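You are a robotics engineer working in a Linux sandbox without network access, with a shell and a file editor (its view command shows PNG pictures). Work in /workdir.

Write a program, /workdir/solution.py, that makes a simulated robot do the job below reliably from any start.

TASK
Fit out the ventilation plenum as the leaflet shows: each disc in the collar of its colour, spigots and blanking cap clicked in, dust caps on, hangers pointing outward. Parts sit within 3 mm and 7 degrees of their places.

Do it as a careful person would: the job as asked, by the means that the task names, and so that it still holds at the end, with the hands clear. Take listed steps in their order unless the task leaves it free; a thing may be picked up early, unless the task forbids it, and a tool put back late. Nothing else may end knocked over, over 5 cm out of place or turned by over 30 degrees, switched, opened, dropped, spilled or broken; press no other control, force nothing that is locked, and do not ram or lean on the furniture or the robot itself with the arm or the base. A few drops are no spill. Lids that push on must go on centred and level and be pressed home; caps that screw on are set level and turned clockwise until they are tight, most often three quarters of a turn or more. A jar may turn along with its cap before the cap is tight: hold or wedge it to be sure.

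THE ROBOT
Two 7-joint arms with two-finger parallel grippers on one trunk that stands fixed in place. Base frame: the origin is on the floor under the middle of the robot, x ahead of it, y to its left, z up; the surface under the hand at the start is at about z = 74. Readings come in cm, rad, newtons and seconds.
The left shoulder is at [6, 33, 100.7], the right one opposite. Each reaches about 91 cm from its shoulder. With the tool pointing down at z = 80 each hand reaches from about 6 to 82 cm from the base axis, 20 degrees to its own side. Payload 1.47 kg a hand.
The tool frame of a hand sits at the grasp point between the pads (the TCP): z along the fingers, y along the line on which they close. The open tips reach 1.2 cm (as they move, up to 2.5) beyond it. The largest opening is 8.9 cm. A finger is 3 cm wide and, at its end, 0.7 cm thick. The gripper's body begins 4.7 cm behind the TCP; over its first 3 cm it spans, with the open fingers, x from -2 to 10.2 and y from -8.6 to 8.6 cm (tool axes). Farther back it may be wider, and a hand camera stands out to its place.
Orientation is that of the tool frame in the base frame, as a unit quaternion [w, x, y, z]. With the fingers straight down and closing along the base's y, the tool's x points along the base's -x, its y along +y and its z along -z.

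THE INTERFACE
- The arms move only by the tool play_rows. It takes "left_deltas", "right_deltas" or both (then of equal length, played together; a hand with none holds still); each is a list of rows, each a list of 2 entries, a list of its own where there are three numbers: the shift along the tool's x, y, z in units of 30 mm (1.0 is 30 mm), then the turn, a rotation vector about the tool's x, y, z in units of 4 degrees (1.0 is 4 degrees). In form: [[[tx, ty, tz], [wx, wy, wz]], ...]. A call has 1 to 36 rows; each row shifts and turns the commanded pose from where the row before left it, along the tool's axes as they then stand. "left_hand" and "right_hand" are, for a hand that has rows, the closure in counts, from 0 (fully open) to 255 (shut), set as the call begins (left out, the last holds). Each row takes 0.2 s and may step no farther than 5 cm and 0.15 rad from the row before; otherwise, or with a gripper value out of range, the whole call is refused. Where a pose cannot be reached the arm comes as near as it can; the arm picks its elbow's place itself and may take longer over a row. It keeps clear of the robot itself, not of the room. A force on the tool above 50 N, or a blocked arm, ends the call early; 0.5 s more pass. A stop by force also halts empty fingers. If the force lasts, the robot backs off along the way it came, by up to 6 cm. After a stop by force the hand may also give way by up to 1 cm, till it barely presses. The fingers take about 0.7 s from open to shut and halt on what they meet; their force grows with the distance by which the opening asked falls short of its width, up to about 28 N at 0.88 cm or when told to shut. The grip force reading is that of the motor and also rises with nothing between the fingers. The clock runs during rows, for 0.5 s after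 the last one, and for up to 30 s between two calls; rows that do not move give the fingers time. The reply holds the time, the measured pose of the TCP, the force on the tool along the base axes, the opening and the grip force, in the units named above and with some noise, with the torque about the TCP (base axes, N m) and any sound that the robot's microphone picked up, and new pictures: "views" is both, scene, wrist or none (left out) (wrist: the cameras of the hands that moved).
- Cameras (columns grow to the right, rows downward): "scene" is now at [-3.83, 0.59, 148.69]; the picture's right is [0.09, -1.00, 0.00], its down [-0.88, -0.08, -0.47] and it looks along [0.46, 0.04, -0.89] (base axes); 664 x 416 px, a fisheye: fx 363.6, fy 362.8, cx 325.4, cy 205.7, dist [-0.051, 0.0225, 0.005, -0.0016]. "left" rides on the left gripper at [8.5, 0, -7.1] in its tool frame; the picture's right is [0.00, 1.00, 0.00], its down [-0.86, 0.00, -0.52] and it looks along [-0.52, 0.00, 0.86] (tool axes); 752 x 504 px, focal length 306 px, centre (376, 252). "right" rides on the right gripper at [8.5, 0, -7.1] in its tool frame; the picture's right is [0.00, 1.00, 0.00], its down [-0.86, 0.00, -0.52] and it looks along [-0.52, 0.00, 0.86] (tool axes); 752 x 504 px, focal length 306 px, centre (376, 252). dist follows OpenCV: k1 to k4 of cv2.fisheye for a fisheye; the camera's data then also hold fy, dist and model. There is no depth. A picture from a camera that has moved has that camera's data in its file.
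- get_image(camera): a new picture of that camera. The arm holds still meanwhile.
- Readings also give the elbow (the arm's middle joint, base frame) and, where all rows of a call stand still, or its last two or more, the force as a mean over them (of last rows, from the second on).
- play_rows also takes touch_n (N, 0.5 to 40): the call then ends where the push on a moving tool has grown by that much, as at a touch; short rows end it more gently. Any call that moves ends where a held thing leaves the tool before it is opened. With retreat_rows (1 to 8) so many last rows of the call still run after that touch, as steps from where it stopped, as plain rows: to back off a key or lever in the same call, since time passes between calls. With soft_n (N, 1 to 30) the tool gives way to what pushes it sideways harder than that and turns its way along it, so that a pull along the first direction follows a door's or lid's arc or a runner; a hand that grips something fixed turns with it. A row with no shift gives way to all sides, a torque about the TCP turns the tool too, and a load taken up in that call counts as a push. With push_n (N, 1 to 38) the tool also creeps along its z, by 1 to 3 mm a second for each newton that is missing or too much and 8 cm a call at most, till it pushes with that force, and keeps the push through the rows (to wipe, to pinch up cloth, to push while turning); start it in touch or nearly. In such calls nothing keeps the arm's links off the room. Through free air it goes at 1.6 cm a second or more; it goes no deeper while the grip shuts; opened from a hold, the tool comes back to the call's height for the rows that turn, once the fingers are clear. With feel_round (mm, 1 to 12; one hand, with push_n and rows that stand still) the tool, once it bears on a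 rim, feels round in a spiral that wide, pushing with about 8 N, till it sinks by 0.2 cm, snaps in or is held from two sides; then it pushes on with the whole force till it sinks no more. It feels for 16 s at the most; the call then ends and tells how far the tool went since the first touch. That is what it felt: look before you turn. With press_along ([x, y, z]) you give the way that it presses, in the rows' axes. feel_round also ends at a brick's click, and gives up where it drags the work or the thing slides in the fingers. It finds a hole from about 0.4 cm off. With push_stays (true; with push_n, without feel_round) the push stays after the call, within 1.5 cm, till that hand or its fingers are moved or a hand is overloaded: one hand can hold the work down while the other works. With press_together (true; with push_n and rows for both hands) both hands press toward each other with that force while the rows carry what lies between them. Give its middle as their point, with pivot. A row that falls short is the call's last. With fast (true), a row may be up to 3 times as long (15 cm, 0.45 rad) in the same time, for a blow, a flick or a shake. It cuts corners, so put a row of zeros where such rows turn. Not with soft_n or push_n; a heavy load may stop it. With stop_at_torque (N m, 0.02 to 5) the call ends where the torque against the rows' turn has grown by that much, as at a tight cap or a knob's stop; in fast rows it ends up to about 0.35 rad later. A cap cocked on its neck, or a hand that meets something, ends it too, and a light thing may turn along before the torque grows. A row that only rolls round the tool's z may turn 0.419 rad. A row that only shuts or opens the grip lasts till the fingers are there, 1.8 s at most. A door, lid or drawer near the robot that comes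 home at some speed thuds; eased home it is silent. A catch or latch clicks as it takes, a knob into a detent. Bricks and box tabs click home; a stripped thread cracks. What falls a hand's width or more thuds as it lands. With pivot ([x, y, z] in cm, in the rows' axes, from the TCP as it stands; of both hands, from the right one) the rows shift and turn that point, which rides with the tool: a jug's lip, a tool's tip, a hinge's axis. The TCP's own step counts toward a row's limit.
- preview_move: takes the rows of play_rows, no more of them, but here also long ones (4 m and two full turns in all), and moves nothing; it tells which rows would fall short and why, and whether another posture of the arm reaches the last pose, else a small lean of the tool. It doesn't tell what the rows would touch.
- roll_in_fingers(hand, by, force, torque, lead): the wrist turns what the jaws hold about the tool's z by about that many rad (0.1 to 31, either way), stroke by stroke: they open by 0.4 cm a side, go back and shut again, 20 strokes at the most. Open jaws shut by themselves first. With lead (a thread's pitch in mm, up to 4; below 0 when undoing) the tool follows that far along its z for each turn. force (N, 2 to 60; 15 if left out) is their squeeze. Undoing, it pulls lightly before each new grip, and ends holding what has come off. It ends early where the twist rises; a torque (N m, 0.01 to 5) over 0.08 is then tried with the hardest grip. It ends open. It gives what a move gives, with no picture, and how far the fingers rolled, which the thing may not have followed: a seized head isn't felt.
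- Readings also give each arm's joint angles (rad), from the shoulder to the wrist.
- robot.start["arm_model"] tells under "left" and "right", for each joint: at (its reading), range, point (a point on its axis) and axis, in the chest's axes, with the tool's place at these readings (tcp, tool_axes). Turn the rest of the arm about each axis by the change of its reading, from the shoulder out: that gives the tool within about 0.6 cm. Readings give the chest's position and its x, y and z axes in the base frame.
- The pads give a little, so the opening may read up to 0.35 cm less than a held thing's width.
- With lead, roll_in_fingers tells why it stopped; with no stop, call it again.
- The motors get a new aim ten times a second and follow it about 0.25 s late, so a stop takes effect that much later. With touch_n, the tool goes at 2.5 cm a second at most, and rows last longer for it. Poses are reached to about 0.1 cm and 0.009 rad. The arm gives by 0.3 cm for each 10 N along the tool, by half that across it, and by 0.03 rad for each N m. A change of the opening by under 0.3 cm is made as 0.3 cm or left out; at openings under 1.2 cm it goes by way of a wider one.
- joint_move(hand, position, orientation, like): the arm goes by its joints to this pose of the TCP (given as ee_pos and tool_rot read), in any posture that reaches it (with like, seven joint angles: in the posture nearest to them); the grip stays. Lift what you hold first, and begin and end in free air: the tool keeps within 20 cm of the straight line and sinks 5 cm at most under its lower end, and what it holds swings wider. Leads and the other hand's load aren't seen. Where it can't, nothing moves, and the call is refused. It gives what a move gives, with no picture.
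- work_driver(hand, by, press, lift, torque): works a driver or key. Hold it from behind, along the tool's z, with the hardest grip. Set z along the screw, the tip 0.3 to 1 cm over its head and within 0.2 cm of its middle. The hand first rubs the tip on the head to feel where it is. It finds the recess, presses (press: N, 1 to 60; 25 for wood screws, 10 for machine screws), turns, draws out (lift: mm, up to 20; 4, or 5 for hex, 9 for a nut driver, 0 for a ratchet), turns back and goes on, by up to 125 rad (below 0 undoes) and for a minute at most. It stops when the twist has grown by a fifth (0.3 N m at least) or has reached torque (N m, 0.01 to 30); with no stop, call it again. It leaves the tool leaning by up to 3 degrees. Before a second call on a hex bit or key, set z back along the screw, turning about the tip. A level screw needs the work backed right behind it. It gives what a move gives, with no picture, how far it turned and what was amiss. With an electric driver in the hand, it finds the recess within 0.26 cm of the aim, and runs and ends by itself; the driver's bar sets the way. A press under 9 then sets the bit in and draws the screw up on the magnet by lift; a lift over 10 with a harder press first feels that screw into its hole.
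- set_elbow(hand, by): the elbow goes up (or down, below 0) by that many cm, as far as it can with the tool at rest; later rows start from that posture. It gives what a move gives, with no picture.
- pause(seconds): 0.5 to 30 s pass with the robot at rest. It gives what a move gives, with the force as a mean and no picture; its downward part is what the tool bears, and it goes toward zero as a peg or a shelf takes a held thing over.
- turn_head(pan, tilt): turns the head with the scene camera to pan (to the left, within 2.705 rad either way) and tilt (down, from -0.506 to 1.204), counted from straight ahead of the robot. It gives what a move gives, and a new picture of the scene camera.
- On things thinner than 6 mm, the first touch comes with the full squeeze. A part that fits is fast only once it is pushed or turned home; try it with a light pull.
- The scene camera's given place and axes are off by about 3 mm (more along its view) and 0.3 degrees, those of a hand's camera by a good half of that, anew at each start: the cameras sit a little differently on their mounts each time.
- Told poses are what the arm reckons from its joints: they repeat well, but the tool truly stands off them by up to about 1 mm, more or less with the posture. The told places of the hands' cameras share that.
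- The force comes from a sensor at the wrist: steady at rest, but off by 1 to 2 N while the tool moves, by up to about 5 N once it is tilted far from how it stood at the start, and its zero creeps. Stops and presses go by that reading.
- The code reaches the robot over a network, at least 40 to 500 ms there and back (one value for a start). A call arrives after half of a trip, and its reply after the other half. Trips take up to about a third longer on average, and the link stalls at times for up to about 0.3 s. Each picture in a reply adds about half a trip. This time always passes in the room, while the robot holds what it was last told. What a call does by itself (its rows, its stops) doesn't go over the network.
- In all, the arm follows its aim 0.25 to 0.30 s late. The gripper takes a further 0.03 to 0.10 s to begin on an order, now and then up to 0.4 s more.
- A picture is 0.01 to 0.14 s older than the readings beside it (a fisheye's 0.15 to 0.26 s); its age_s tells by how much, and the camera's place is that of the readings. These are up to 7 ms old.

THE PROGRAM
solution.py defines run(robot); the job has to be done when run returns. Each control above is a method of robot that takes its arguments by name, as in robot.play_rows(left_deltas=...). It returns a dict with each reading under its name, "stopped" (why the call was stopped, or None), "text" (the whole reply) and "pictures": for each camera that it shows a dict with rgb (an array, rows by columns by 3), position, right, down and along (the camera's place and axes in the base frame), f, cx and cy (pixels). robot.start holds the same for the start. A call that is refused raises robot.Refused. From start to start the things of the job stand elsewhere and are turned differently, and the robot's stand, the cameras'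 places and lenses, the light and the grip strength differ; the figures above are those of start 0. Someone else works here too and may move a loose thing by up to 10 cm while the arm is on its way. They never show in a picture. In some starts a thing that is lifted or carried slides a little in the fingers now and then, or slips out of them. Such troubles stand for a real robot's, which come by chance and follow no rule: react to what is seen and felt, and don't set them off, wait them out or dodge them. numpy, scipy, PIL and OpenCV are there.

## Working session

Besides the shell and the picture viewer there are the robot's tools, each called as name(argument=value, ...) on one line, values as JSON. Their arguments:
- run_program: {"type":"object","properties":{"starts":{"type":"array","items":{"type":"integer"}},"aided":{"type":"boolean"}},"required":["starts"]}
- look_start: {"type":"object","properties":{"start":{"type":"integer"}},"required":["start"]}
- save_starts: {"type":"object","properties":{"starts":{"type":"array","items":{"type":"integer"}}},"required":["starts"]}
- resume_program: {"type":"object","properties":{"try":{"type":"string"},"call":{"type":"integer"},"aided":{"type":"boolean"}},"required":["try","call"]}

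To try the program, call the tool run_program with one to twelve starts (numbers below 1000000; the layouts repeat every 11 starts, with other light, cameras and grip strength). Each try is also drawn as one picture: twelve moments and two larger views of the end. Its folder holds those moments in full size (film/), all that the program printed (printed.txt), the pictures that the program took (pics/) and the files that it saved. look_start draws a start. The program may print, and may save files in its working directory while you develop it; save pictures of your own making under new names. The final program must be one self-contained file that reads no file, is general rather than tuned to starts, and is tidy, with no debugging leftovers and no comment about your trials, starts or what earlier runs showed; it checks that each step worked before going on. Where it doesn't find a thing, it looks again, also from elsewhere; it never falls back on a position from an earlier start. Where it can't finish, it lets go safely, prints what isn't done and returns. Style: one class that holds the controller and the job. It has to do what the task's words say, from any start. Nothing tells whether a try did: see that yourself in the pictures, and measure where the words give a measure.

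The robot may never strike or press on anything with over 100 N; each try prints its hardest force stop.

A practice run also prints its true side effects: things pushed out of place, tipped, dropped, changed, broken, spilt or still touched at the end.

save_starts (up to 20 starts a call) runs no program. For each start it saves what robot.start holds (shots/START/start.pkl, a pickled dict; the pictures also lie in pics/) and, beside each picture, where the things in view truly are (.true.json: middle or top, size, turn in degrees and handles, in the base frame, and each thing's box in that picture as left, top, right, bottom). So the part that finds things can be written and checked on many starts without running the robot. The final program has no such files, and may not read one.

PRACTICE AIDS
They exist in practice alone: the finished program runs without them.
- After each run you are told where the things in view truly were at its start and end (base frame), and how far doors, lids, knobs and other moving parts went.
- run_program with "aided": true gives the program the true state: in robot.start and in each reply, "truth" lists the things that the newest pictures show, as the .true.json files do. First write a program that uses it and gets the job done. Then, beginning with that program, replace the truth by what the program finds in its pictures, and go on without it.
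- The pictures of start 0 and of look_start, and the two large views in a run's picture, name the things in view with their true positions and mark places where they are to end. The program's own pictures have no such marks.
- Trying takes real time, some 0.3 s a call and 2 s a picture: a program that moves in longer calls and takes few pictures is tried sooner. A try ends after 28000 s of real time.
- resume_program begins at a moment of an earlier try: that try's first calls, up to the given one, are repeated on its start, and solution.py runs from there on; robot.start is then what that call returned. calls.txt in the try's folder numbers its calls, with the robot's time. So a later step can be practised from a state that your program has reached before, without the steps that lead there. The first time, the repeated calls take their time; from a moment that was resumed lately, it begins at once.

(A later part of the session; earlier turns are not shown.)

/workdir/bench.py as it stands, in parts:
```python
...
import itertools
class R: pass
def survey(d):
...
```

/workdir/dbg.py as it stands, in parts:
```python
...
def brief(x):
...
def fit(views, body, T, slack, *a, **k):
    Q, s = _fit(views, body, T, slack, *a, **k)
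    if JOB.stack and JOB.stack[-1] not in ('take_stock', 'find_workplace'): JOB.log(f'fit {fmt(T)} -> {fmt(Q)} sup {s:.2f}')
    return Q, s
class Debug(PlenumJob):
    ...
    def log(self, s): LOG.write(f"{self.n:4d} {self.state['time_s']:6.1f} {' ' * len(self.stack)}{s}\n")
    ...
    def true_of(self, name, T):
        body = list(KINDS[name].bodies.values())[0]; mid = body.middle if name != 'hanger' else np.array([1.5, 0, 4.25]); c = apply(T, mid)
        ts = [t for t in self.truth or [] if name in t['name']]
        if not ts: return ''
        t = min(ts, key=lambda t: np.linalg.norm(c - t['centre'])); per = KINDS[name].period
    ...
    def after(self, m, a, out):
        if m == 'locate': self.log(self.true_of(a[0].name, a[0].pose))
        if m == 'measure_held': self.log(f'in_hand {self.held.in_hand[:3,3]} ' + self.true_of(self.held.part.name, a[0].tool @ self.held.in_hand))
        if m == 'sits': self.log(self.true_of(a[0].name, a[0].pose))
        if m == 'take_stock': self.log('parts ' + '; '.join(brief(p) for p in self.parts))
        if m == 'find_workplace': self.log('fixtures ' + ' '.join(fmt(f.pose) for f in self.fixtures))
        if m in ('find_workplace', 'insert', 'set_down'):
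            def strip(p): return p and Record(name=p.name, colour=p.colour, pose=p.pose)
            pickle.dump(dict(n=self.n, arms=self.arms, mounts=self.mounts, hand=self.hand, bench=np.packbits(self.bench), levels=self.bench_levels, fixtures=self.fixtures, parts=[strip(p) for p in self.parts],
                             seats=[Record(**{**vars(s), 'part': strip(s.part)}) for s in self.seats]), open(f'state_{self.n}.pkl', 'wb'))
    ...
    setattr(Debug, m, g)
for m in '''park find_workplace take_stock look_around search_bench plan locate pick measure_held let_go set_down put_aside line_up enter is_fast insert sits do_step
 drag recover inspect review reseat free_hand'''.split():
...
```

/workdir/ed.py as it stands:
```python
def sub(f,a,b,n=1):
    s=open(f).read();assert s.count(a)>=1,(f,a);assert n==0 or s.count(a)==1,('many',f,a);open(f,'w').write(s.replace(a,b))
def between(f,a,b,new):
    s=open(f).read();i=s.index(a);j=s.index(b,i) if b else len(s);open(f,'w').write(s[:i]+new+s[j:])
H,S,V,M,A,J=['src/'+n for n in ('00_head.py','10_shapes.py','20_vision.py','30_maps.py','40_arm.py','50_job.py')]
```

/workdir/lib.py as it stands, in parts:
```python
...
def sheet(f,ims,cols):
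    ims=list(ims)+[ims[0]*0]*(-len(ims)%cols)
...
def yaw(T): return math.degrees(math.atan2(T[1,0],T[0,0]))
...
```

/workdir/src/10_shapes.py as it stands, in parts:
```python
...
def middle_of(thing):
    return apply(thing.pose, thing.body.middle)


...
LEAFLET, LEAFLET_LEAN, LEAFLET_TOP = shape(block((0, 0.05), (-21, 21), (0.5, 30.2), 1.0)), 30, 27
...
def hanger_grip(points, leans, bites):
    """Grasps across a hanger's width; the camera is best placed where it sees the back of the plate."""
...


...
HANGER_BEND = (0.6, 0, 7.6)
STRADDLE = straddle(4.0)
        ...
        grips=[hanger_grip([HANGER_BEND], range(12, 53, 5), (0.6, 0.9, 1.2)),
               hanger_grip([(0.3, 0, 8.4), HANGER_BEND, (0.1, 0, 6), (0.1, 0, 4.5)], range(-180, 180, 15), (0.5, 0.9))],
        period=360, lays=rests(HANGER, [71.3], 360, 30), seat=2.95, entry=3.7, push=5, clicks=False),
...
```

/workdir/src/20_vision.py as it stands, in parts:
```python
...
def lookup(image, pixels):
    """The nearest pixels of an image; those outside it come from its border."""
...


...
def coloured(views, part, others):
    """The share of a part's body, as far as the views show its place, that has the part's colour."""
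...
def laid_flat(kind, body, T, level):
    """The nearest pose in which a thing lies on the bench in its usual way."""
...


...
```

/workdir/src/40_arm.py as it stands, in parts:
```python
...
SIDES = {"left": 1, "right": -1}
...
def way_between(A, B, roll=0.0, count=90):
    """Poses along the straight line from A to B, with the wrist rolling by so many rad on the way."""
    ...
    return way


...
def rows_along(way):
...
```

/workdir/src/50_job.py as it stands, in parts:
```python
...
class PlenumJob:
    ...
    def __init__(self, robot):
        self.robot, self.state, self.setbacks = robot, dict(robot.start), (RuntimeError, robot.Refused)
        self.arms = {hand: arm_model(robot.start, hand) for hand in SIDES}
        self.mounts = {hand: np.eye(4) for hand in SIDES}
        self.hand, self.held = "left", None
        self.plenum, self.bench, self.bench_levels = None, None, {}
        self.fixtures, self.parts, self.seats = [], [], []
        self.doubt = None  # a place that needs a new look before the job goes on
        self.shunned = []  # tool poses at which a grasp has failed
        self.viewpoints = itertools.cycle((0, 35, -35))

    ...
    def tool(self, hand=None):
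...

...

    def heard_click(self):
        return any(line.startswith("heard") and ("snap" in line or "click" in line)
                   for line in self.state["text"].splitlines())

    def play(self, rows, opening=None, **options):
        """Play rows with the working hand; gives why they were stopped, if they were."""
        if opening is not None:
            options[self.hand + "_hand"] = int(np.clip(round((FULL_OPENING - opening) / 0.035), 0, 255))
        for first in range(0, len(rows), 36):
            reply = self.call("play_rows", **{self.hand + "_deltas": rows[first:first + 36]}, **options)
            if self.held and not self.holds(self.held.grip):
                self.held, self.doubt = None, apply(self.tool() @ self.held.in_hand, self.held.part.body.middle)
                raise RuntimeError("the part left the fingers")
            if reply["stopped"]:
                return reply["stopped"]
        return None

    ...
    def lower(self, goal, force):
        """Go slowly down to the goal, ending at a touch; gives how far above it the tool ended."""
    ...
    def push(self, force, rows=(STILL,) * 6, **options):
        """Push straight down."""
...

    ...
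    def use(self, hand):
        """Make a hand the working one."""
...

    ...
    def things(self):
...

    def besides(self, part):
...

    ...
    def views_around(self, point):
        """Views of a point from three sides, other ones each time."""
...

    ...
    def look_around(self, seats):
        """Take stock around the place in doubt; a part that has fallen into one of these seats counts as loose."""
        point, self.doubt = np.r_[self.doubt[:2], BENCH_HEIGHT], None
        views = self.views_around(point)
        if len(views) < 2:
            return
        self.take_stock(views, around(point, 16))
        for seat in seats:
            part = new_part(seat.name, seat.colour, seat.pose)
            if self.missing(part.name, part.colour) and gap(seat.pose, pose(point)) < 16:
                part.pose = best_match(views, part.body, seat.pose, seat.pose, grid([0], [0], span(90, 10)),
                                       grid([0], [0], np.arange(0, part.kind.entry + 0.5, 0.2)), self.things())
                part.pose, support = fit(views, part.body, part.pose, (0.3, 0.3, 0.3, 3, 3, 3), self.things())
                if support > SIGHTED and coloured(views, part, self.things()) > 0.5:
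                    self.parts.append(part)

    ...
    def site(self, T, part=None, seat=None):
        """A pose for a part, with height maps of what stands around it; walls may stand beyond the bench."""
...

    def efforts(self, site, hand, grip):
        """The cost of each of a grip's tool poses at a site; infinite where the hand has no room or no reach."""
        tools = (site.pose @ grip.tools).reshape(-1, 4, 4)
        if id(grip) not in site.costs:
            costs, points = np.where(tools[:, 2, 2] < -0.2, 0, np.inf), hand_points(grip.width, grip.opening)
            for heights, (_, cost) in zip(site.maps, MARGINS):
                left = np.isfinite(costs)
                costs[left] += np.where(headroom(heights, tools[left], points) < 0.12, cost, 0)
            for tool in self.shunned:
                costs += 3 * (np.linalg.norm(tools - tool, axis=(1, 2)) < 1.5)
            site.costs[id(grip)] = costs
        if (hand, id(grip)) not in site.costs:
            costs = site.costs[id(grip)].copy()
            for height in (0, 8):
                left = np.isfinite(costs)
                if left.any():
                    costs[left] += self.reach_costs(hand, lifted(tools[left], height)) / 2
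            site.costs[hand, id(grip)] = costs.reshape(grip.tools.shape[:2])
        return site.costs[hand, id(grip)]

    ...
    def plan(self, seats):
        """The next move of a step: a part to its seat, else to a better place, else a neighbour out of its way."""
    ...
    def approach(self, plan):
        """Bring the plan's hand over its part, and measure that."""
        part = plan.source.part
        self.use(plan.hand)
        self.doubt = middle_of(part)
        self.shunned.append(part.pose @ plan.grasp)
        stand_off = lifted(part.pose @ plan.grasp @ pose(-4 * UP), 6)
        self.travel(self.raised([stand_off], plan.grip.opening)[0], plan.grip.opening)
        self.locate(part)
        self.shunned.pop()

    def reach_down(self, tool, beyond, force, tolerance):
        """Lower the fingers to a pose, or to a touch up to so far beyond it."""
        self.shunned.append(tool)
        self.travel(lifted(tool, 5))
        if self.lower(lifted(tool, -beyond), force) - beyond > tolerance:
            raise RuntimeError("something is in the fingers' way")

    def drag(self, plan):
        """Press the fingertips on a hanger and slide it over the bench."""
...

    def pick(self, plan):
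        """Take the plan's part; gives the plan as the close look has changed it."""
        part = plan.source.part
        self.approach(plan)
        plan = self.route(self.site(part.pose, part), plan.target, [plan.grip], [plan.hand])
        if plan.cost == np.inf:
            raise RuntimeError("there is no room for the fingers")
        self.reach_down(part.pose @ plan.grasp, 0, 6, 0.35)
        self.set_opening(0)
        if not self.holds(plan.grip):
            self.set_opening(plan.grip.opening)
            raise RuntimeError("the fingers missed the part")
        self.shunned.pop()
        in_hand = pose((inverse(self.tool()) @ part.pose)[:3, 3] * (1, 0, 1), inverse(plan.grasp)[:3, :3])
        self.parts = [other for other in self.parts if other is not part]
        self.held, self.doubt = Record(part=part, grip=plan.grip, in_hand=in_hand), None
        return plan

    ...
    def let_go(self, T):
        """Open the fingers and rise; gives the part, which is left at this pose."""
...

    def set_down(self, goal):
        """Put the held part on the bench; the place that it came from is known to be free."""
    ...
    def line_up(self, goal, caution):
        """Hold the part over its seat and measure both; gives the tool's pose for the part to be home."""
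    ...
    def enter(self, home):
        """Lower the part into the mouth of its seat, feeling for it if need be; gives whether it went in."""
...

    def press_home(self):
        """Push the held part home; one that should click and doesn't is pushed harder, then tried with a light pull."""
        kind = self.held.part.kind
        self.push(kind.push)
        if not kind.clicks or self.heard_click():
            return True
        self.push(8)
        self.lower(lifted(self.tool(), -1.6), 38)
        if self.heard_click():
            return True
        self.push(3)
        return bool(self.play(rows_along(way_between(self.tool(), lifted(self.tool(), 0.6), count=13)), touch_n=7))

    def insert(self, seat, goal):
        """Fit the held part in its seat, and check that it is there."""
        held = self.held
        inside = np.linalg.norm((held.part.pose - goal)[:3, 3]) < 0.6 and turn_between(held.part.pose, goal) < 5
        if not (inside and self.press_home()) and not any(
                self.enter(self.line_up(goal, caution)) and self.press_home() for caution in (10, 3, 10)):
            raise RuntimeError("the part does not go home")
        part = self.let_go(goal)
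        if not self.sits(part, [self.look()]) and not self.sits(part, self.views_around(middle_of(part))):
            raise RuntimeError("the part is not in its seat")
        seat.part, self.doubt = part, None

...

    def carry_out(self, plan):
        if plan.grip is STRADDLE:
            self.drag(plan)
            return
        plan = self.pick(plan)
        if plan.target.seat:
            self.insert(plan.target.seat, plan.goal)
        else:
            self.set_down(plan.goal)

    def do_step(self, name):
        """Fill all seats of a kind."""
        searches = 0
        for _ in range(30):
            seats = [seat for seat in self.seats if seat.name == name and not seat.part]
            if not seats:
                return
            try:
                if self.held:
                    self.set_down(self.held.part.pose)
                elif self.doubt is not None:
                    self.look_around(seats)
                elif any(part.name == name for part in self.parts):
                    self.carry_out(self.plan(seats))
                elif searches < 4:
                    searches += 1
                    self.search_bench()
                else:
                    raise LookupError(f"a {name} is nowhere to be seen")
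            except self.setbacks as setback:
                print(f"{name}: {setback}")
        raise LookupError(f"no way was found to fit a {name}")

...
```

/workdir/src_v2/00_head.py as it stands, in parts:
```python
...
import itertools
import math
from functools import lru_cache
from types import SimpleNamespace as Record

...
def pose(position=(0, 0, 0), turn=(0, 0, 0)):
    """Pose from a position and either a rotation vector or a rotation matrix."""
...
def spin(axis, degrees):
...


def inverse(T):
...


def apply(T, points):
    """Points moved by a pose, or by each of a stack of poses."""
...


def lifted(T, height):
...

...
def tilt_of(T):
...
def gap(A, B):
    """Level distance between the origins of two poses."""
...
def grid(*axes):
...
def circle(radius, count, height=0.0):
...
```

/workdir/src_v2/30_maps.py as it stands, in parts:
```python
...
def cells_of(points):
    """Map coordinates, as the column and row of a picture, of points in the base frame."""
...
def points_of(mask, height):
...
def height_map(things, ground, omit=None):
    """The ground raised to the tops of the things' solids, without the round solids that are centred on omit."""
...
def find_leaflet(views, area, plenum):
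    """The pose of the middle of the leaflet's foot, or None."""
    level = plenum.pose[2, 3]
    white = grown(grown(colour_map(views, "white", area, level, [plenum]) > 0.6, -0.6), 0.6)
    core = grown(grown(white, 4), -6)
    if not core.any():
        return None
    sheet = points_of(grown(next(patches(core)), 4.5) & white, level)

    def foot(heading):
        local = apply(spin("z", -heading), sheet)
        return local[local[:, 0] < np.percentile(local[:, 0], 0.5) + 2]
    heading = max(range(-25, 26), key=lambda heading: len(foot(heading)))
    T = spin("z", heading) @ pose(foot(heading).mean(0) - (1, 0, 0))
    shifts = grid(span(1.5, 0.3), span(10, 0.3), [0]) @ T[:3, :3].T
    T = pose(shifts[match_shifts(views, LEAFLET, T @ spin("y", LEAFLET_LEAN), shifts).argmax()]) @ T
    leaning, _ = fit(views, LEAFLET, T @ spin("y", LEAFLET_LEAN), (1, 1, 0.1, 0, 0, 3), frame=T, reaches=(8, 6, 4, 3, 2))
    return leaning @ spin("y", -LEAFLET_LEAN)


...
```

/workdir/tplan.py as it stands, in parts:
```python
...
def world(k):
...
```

```bash
cd /workdir; python3 - <<'EOF'
from ed import *
sub(M,'''    leaning, _ = fit(views, LEAFLET, T @ spin("y", LEAFLET_LEAN), (1, 1, 0.1, 0, 0, 3), frame=T, reaches=(8, 6, 4, 3, 2))
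''','''    leaning, _ = fit(views, LEAFLET, T @ spin("y", LEAFLET_LEAN), (1, 1, 0.1, 0, 0, 3), (), T, (8, 6, 4, 3, 2))
''')
sub(J,"        self.shunned = []  # tool poses at which a grasp has failed\n","        self.tried = []  # tool poses that have been tried; others are preferred next time\n")
sub(J,"for tool in self.shunned:","for tool in self.tried:")
sub(J,"        self.shunned.append(part.pose @ plan.grasp)\n","")
sub(J,"        self.shunned.append(tool)\n","")
sub(J,"        self.shunned.pop()\n","",0)
sub(J,'''    def heard_click(self):
        return any(line.startswith("heard") and ("snap" in line or "click" in line)
                   for line in self.state["text"].splitlines())

''','')
sub(J,'''            if reply["stopped"]:
                return reply["stopped"]''','''            if self.held and re.search(r"^heard.*(snap|click)", reply["text"], re.MULTILINE):
                self.held.clicked = True
            if reply["stopped"]:
                return reply["stopped"]''')
sub(H,"import math\n","import math\nimport re\n")
sub(J,"Record(part=part, grip=plan.grip, in_hand=in_hand), None","Record(part=part, grip=plan.grip, in_hand=in_hand, clicked=False), None")
between(J,"    def press_home(","        part = self.let_go(goal)",'''    def press_home(self):
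        """Push the held part home; one that should click and doesn't is pushed harder, then tried with a light pull."""
        held = self.held
        self.push(held.part.kind.push)
        if held.part.kind.clicks and not held.clicked:
            self.lower(lifted(self.tool(), -1.5), 36)
        if held.part.kind.clicks and not held.clicked:
            pull = way_between(self.tool(), lifted(self.tool(), 0.6), count=13)
            return bool(self.play(rows_along(pull), touch_n=4))
        return True

    def insert(self, seat, goal):
        """Fit the held part in its seat, and check that it is there."""
        origin = self.held.part.pose
        inside = np.linalg.norm((origin - goal)[:3, 3]) < 0.6 and tilt_of(origin) < 4
        if not (inside and self.press_home()) and not any(
                self.enter(self.line_up(goal, caution)) and self.press_home() for caution in (10, 3, 10)):
            raise RuntimeError("the part does not go home")
''')
between(J,"    def carry_out(","    def do_step",'''    def carry_out(self, plan):
        try:
            if plan.grip is STRADDLE:
                self.drag(plan)
            elif plan.target.seat:
                self.insert(plan.target.seat, self.pick(plan))
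            else:
                self.set_down(self.pick(plan))
        finally:
            self.tried.append(plan.source.pose @ plan.grasp)

''')
sub(J,'''"""Take the plan's part; gives the plan as the close look has changed it."""''','''"""Take the plan's part; gives the pose in which it is to be left."""''')
sub(J,'''clicked=False), None
        return plan
''','''clicked=False), None
        return plan.goal
''')
sub(J,'''        views = self.views_around(point)
        if len(views) < 2:''','''        if point[1] * SIDES[self.hand] < -15:
            self.use("left" if point[1] > 0 else "right")
        views = self.views_around(point)
        if len(views) < 2:''')
sub('dbg.py',"put_aside line_up enter is_fast insert","line_up enter press_home insert")
sub('dbg.py',"        if m == 'sits': self.log(self.true_of(a[0].name, a[0].pose))","        if m == 'sits': self.log(self.true_of(a[0].name, a[0].pose) + f' col {coloured(a[1], a[0], self.things()):.2f}')")
sub('dbg.py',"if m in ('find_workplace', 'insert', 'set_down'):","if m in ('find_workplace', 'insert', 'set_down', 'look_around'):")
sub('dbg.py',"        if m == 'take_stock': self.log('parts ' + '; '.join(brief(p) for p in self.parts))","        if m == 'take_stock': self.log(f'parts {len(self.parts)} ' + '; '.join(brief(p) for p in self.parts if lookup(a[1], cells_of(middle_of(p)))))")
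EOF
./mk.sh; sed -n '/def pick/,/def measure_held/p' src/50_job.py; export OMP_NUM_THREADS=1 OPENBLAS_NUM_THREADS=1; python3 bench.py runs/009_start1 runs/009_start9 runs/009_start10 runs/009_start6 & python3 tplan.py 0 7 8 2; wait
```

```text
built
    def pick(self, plan):
        """Take the plan's part; gives the pose in which it is to be left."""
        part = plan.source.part
        self.approach(plan)
        plan = self.route(self.site(part.pose, part), plan.target, [plan.grip], [plan.hand])
        if plan.cost == np.inf:
            raise RuntimeError("there is no room for the fingers")
        self.reach_down(part.pose @ plan.grasp, 0, 6, 0.35)
        self.set_opening(0)
        if not self.holds(plan.grip):
            self.set_opening(plan.grip.opening)
            raise RuntimeError("the fingers missed the part")
        in_hand = pose((inverse(self.tool()) @ part.pose)[:3, 3] * (1, 0, 1), inverse(plan.grasp)[:3, :3])
        self.parts = [other for other in self.parts if other is not part]
        self.held, self.doubt = Record(part=part, grip=plan.grip, in_hand=in_hand, clicked=False), None
        return plan.goal

    def measure_held(self, view, caution):Traceback (most recent call last):
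  File "/workdir/bench.py", line 43, in <module>
    J,vs,truth=survey(d);t0=time.time();J.take_stock(vs,J.bench)
               ~~~~~~^^^
  File "/workdir/bench.py", line 6, in survey
    k=int(d.split('start')[1]);r=R();r.start=pickle.load(open(f'shots/{k%11}/start.pkl','rb'));J=PlenumJob(r)
                                                                                                 ~~~~~~~~~^^^
  File "<string>", line 873, in __init__
AttributeError: 'R' object has no attribute 'Refused'
Traceback (most recent call last):
  File "/workdir/tplan.py", line 22, in <module>
    J=world(k);t0=time.time();out=[]
  File "/workdir/tplan.py", line 5, in world
    f=f'/workdir/w{k}.pkl';st=pickle.load(open(f'shots/{k}/start.pkl','rb'));r=R();r.start=st;J=PlenumJob(r)
                                                                                                ~~~~~~~~~^^^
  File "<string>", line 873, in __init__
AttributeError: 'R' object has no attribute 'Refused'
```

```bash
cd /workdir; sed -i 's/^class R: pass/class R: Refused=KeyError/' tplan.py bench.py; export OMP_NUM_THREADS=1 OPENBLAS_NUM_THREADS=1; python3 bench.py runs/009_start1 runs/009_start9 runs/009_start10 runs/009_start6 & python3 tplan.py 0 7 8 2; wait
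```

```text
009_start1 18  [ 56. -29.] e[ 0.3 -0.1 -0.1] y1 t71/71 | [ 70. -12.] e[ 0.1 -0.2  0. ] y-0 t71/71 15s
009_start9 18  [ 42. -13.] e[-0.1 -0.2  0. ] y0 t71/71 | [73.  8.] e[ 0.2 -0.2  0.1] y0 t71/71 17s
0 5 s: hang r 1.9 (65,-18) 34/37 | hang l 5.0 (58,-0) 49/22
7 8 s: hang l 4.0 (35,-21) 11/11 VIA [48.   22.38] w4.0 | hang l 1.5 (48,22) 34/37 | hang r 3.2 (63,-0) 11/11 VIA [60.   -5.38] w4.0 | hang r 1.2 (60,-5) 34/37
8 10 s: hang l 5.2 (46,-32) 26/26 VIA [54.31 30.01] w4.0 | hang l 1.4 (54,30) 34/37 | hang r 6.6 (77,5) 11/11 VIA [ 46.   -23.38] w4.0 | hang r 1.6 (46,-23) 34/37
2 23 s: DRAG r 9.3 [ 70.43 -10.87]->[ 73.58 -12.42] turn -20 lean 7 cpu 7 | hang r 6.3 (71,-16) 4/4 VIA [ 43.   -14.38] w4.0 | hang r 1.8 (43,-14) 34/37 | spig r 2.0 (53,-22) 10/10 VIA [ 43. -19.] w5.6 | disc r 1.1 (75,-20) 10/10 VIA [43. 14.] w1.2 | NOPLAN hanger [array([ 58.43, -22.47,  74.2 ])] | dust r 4.5 (44,-5) 20/20
009_start10 18  [ 66. -23.] e[ 0.2  0.  -0.3] y-7 t92/93 | [ 76. -30.] e[-0.3  0.2 -0. ] y-1 t95/94 16s
009_start6 18  [ 56. -15.] e[-0.2 -0.2 -0.2] y2 t70/71 | [ 43. -18.] e[ 0.1 -0.3  0. ] y1 t82/82 23s
```

```bash
cd /workdir; python3 - <<'EOF'
from ed import *
sub(S,'''               hanger_grip([(0.3, 0, 8.4), HANGER_BEND, (0.1, 0, 6), (0.1, 0, 4.5)], range(-180, 180, 15), (0.5, 0.9))],''','''               hanger_grip([(0.3, 0, 8.4), HANGER_BEND, *grid([0.1], [0], [6, 4.5, 3])], range(-180, 180, 15),
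                           (0.5, 0.9))],''')
EOF
export OMP_NUM_THREADS=1 OPENBLAS_NUM_THREADS=1; python3 tplan.py 2 1 3 4 & python3 tplan.py 5 6 9 10; wait; cat > u13.py <<'EOF'
from tplan import *
J=world(2);hs=[p for p in J.parts if p.name=='hanger'];h=min(hs,key=lambda p:p.pose[0,3]);J.parts=[p for p in J.parts if p.name!='hanger' or p is h]
src=J.site(h.pose,h)
for hand in SIDES: print(hand,np.isfinite(J.efforts(src,hand,STRADDLE)).sum(),np.isfinite(src.costs[id(STRADDLE)]).sum(),np.isfinite(J.efforts(src,hand,h.kind.grips[1])).sum())
o=apply(h.pose,h.body.edges[:,0]);print('overlaps',(lookup(src.maps[0],cells_of(o))>o[:,2]+.1).sum())
im=cv2.applyColorMap(((src.maps[0]-74)*20).clip(0,255).astype(np.uint8),cv2.COLORMAP_VIRIDIS);im=cv2.resize(im,None,fx=6,fy=6,interpolation=0)
for q in cells_of(o)*6+3: cv2.circle(im,(int(q[0]),int(q[1])),1,(255,255,255))
c=(cells_of(middle_of(h))*6).astype(int);cv2.imwrite('v/a.png',im[c[1]-350:c[1]+300,c[0]-350:c[0]+350])
EOF
python3 u13.py
```

```text
5 6 s: hang r 4.6 (63,-25) 24/47 | hang r 4.5 (51,-26) 24/47 | dust r 4.2 (56,-13) 30/30 | dust l 2.4 (58,31) 15/15 VIA [43. -7.] w5.8
6 12 s: hang l 4.0 (44,-23) 21/11 VIA [40.31 23.01] w4.0 | hang l 1.6 (40,23) 34/37 | DRAG r 9.5 [ 55.3  -14.77]->[ 51.82 -15.57] turn 20 lean 0 cpu 6 | hang r 6.2 (48,-19) 11/11 VIA [ 41.   -39.62] w4.0 | hang r 1.7 (41,-40) 34/37
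9 14 s: hang l 4.0 (40,-17) 11/11 VIA [44.   27.38] w4.0 | hang l 1.7 (44,27) 34/37 | DRAG l 8.7 [72.84  7.83]->[75.71  6.22] turn 20 lean 8 cpu 8 | hang l 3.1 (78,2) 11/11 VIA [ 47.62 -11.  ] w4.0 | hang l 1.5 (48,-11) 34/37 | spig r 4.2 (85,-14) 30/30
10 8 s: hang l 6.0 (71,-22) 50/26 VIA [50.31 18.01] w4.0 | hang l 1.4 (50,18) 34/37 | hang r 11.5 (72,-30) 10/34 VIA [ 58.   -17.38] w4.0 | hang r 1.4 (58,-17) 34/37 | disc r 4.4 (78,-1) 20/20
2 23 s: DRAG r 9.3 [ 70.43 -10.87]->[ 73.58 -12.42] turn -20 lean 7 cpu 6 | hang r 6.3 (71,-16) 4/4 VIA [ 43.   -14.38] w4.0 | hang r 1.8 (43,-14) 34/37 | spig r 2.0 (53,-22) 10/10 VIA [ 43. -19.] w5.6 | disc r 1.1 (75,-20) 10/10 VIA [43. 14.] w1.2 | NOPLAN hanger [array([ 58.43, -22.47,  74.2 ])] | dust r 4.5 (44,-5) 20/20
1 11 s: hang l 2.6 (61,-29) 34/37 | DRAG r 9.7 [ 70.62 -11.71]->[ 75.48 -15.3 ] turn 20 lean 0 cpu 5 | hang r 3.4 (78,-19) 11/11 VIA [ 51.   -23.38] w4.0 | hang r 1.5 (51,-23) 34/37
3 11 s: hang r 5.2 (81,-32) 11/11 VIA [51.01  2.31] w4.0 | hang l 1.6 (51,2) 34/37 | DRAG r 10.8 [ 71.85 -16.89]->[ 77.79 -17.85] turn -20 lean 12 cpu 5 | hang r 2.8 (82,-19) 11/11 VIA [51.01 -2.31] w4.0 | hang r 1.2 (51,-2) 34/37
4 5 s: hang r 1.4 (70,-31) 34/37 | hang l 2.7 (35,-27) 34/37
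left 0 4 0
right 4 4 0
overlaps 0
```

View /workdir/v/a.png

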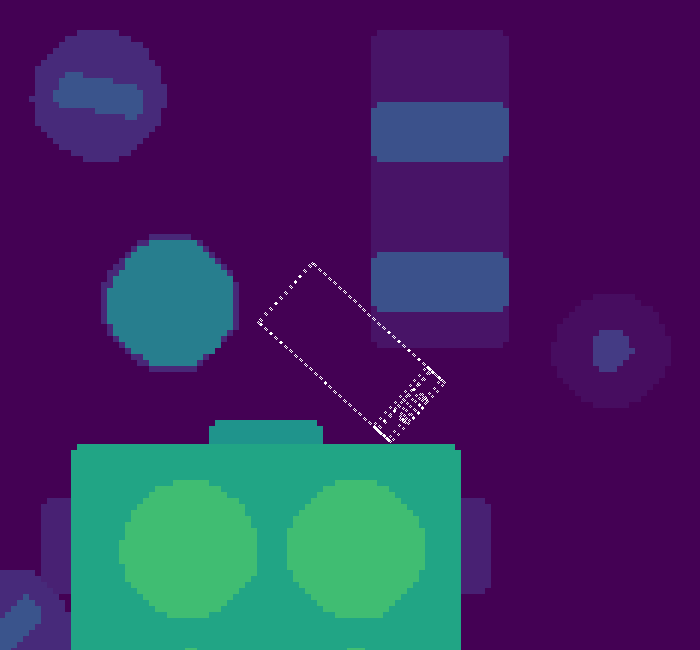

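```bash
cd /workdir; cat > u13.py <<'EOF'
from tplan import *
J=world(2);hs=[p for p in J.parts if p.name=='hanger'];h=min(hs,key=lambda p:p.pose[0,3]);J.parts=[p for p in J.parts if (p.name!='hanger' or p is h) and gap(p.pose,pose((53,-22,0)))>2]
src=J.site(h.pose,h);e=J.efforts(src,'right',STRADDLE)[:,0]
import itertools
ch=[(s,l,a,f) for s,l,a in itertools.product((12, 19, 27, 35), (-16, -8, 0, 8, 16), (-0.8, 0, 0.8)) for f in (90,-90)]
print([(ch[i],round(e[i],1)) for i in np.nonzero(np.isfinite(e))[0]])
flat=laid_flat(h.kind,h.body,h.pose,74);pivot=pose(apply(flat,HANGER_BEND));raw=height_map(J.besides(h),np.float32(74))
for x,y,turn in [(-4,-2,0),(-4,-4,0),(-6,-6,0),(-4,-4,20),(-6,-6,20),(-6,-4,20),(-8,-8,0),(-8,-8,20),(-4,-6,20),(-4,-4,40),(-6,-8,40),(6,-2,-40),(8,0,-40)]:
    way = way_between(pivot, pivot @ pose((x, y, 0)) @ spin("z", turn), count=13) @ inverse(pivot) @ flat
    o=apply(way,h.body.edges[:,0]);ov=(lookup(src.maps[0],cells_of(o))>o[...,2]+.1).sum(1);ov2=(lookup(raw,cells_of(o))>o[...,2]+.1).sum(1)
    stops=[Record(pose=T,maps=src.maps,costs={}) for T in way[3::3]]
    print((x,y,turn),ov,ov2,[int((np.isfinite(J.efforts(s,'right',STRADDLE)[:,0])&np.isfinite(e)).sum()) for s in stops],J.efforts(stops[-1],'right',h.kind.grips[1]).min())
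EOF
python3 u13.py
```

```text
[((12, 8, 0, 90), np.float64(2.6)), ((12, 8, 0, -90), np.float64(2.0)), ((12, 16, 0, 90), np.float64(2.7)), ((12, 16, 0, -90), np.float64(2.0))]
(-4, -2, 0) [0 0 0 0 0 0 0 0 0 1 0 0 0] [0 0 0 0 0 0 0 0 0 0 0 0 0] [4, 4, 4, 4] 0.0042313591443399
(-4, -4, 0) [ 0  0  0  0  0  3  7 10 11 10  7  0  0] [0 0 0 0 0 0 4 8 9 8 1 0 0] [4, 4, 4, 4] 0.005472335983121506
(-6, -6, 0) [ 0  0  0  1  7 11 10  4  0  0  0  0  0] [0 0 0 0 4 9 8 0 0 0 0 0 0] [4, 4, 4, 4] 0.0011896463811610128
(-4, -4, 20) [0 0 0 0 0 0 2 6 9 8 7 0 0] [0 0 0 0 0 0 0 1 6 7 2 0 0] [4, 4, 4, 4] 0.026204560261549534
(-6, -6, 20) [0 0 0 0 5 9 9 5 0 0 0 0 0] [0 0 0 0 0 6 7 0 0 0 0 0 0] [4, 4, 4, 4] 0.025680398915516295
(-6, -4, 20) [0 0 0 0 0 0 2 0 0 0 0 0 0] [0 0 0 0 0 0 0 0 0 0 0 0 0] [4, 4, 4, 4] 0.021761894712760632
(-8, -8, 0) [ 0  0  0  7 11  7  0  0  0  0  0  5 27] [ 0  0  0  4  9  1  0  0  0  0  0  0 23] [4, 4, 4, 4] 0.0011188021150973608
(-8, -8, 20) [ 0  0  0  6 10  7  0  0  0  0  0  7 21] [ 0  0  0  1  8  2  0  0  0  0  0  1 17] [4, 4, 4, 4] 0.007356220157639387
(-4, -6, 20) [ 0  0  1  5 12 17 23 34 41 31 14  0  0] [ 0  0  0  0  2  9 14 18 28 15  2  0  0] [4, 4, 0, 4] 0.00908330496090861
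(-4, -4, 40) [0 0 0 1 4 4 4 2 1 5 2 0 0] [0 0 0 0 0 0 0 0 0 0 0 0 0] [4, 4, 3, 2] inf
(-6, -8, 40) [ 0  0  5  8 15 18 26  5  0  0  0  0  0] [ 0  0  0  2  8 11  7  0  0  0  0  0  0] [4, 4, 2, 2] 0.036552200934940146
(6, -2, -40) [ 0  0  2  6  9 12 20 24 21 24 28 34 40] [ 0  0  0  0  3  6  8 12 12 14 14 14  6] [2, 0, 0, 2] inf
(8, 0, -40) [ 0  0  1  3  5  6  3  5  8 18 24 25 26] [ 0  0  0  0  0  0  1  4  6 12 19 22 15] [4, 4, 4, 4] 0.5006916643697576
```

```bash
cd /workdir; cat > u14.py <<'EOF'
from tplan import *
ims=[]
for k in range(11):
    J=world(k);P=J.plenum.pose[:2,3];b=points_of(J.bench,0)
    print(k,'plenum',P,'leaf',J.fixtures[1].pose[:2,3]-P,round(yaw(J.fixtures[1].pose)),'rack',J.fixtures[2].pose[:2,3]-P,round(yaw(J.fixtures[2].pose)),'bench',b.min(0)[:2]-P,b.max(0)[:2]-P)
    h=height_map(J.things(),np.float32(74));im=cv2.applyColorMap(((h-74)*20).clip(0,255).astype(np.uint8),cv2.COLORMAP_VIRIDIS);im[~J.bench]//=3
    M=np.float32([[1,0,-(cells_of(J.plenum.pose[:3,3])[0]-100)],[0,1,-(cells_of(J.plenum.pose[:3,3])[1]-230)]]);ims.append(cv2.warpAffine(im,M,(240,460))[:,:,::-1])
sheet('v/a.png',ims,6)
EOF
python3 u14.py
```

```text
0 plenum [42.6  14.15] leaf [22.56 -6.48] 4 rack [  8.69 -26.57] 0 bench [-21.1  -65.45] [44.6  65.65]
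1 plenum [57.62 -6.01] leaf [25.94 -3.41] -9 rack [  8.72 -26.46] 0 bench [-21.12 -65.39] [44.58 65.41]
2 plenum [57.48 -1.08] leaf [24.18 -3.48] -2 rack [  8.74 -26.45] 0 bench [-21.28 -64.92] [44.72 64.98]
3 plenum [62.63 -0.95] leaf [22.87 -7.16] -3 rack [  8.69 -26.47] 0 bench [-21.63 -65.05] [44.67 65.45]
4 plenum [47.48  9.01] leaf [25.27  0.43] 6 rack [  8.7  -26.48] 0 bench [-20.58 -65.11] [44.52 65.39]
5 plenum [57.61  8.9 ] leaf [23.53  5.77] -5 rack [  8.65 -26.49] 0 bench [-21.11 -65.  ] [44.59 64.9 ]
6 plenum [52.56  4.08] leaf [24.21 -3.34] 5 rack [  8.74 -26.56] 0 bench [-21.16 -65.58] [44.54 65.52]
7 plenum [42.62  4.05] leaf [23.44  7.22] 4 rack [  8.75 -26.49] 0 bench [-20.52 -64.95] [44.58 64.95]
8 plenum [57.5  -5.83] leaf [26.25 -3.71] -1 rack [  8.72 -26.5 ] 0 bench [-21.   -65.57] [44.7  65.53]
9 plenum [57.63  9.08] leaf [23.33  9.73] 1 rack [  8.69 -26.5 ] 0 bench [-21.13 -65.48] [44.57 65.62]
10 plenum [62.5  -0.88] leaf [21.7  -5.17] -4 rack [  8.74 -26.52] 0 bench [-21.2  -65.12] [44.5  65.08]
```

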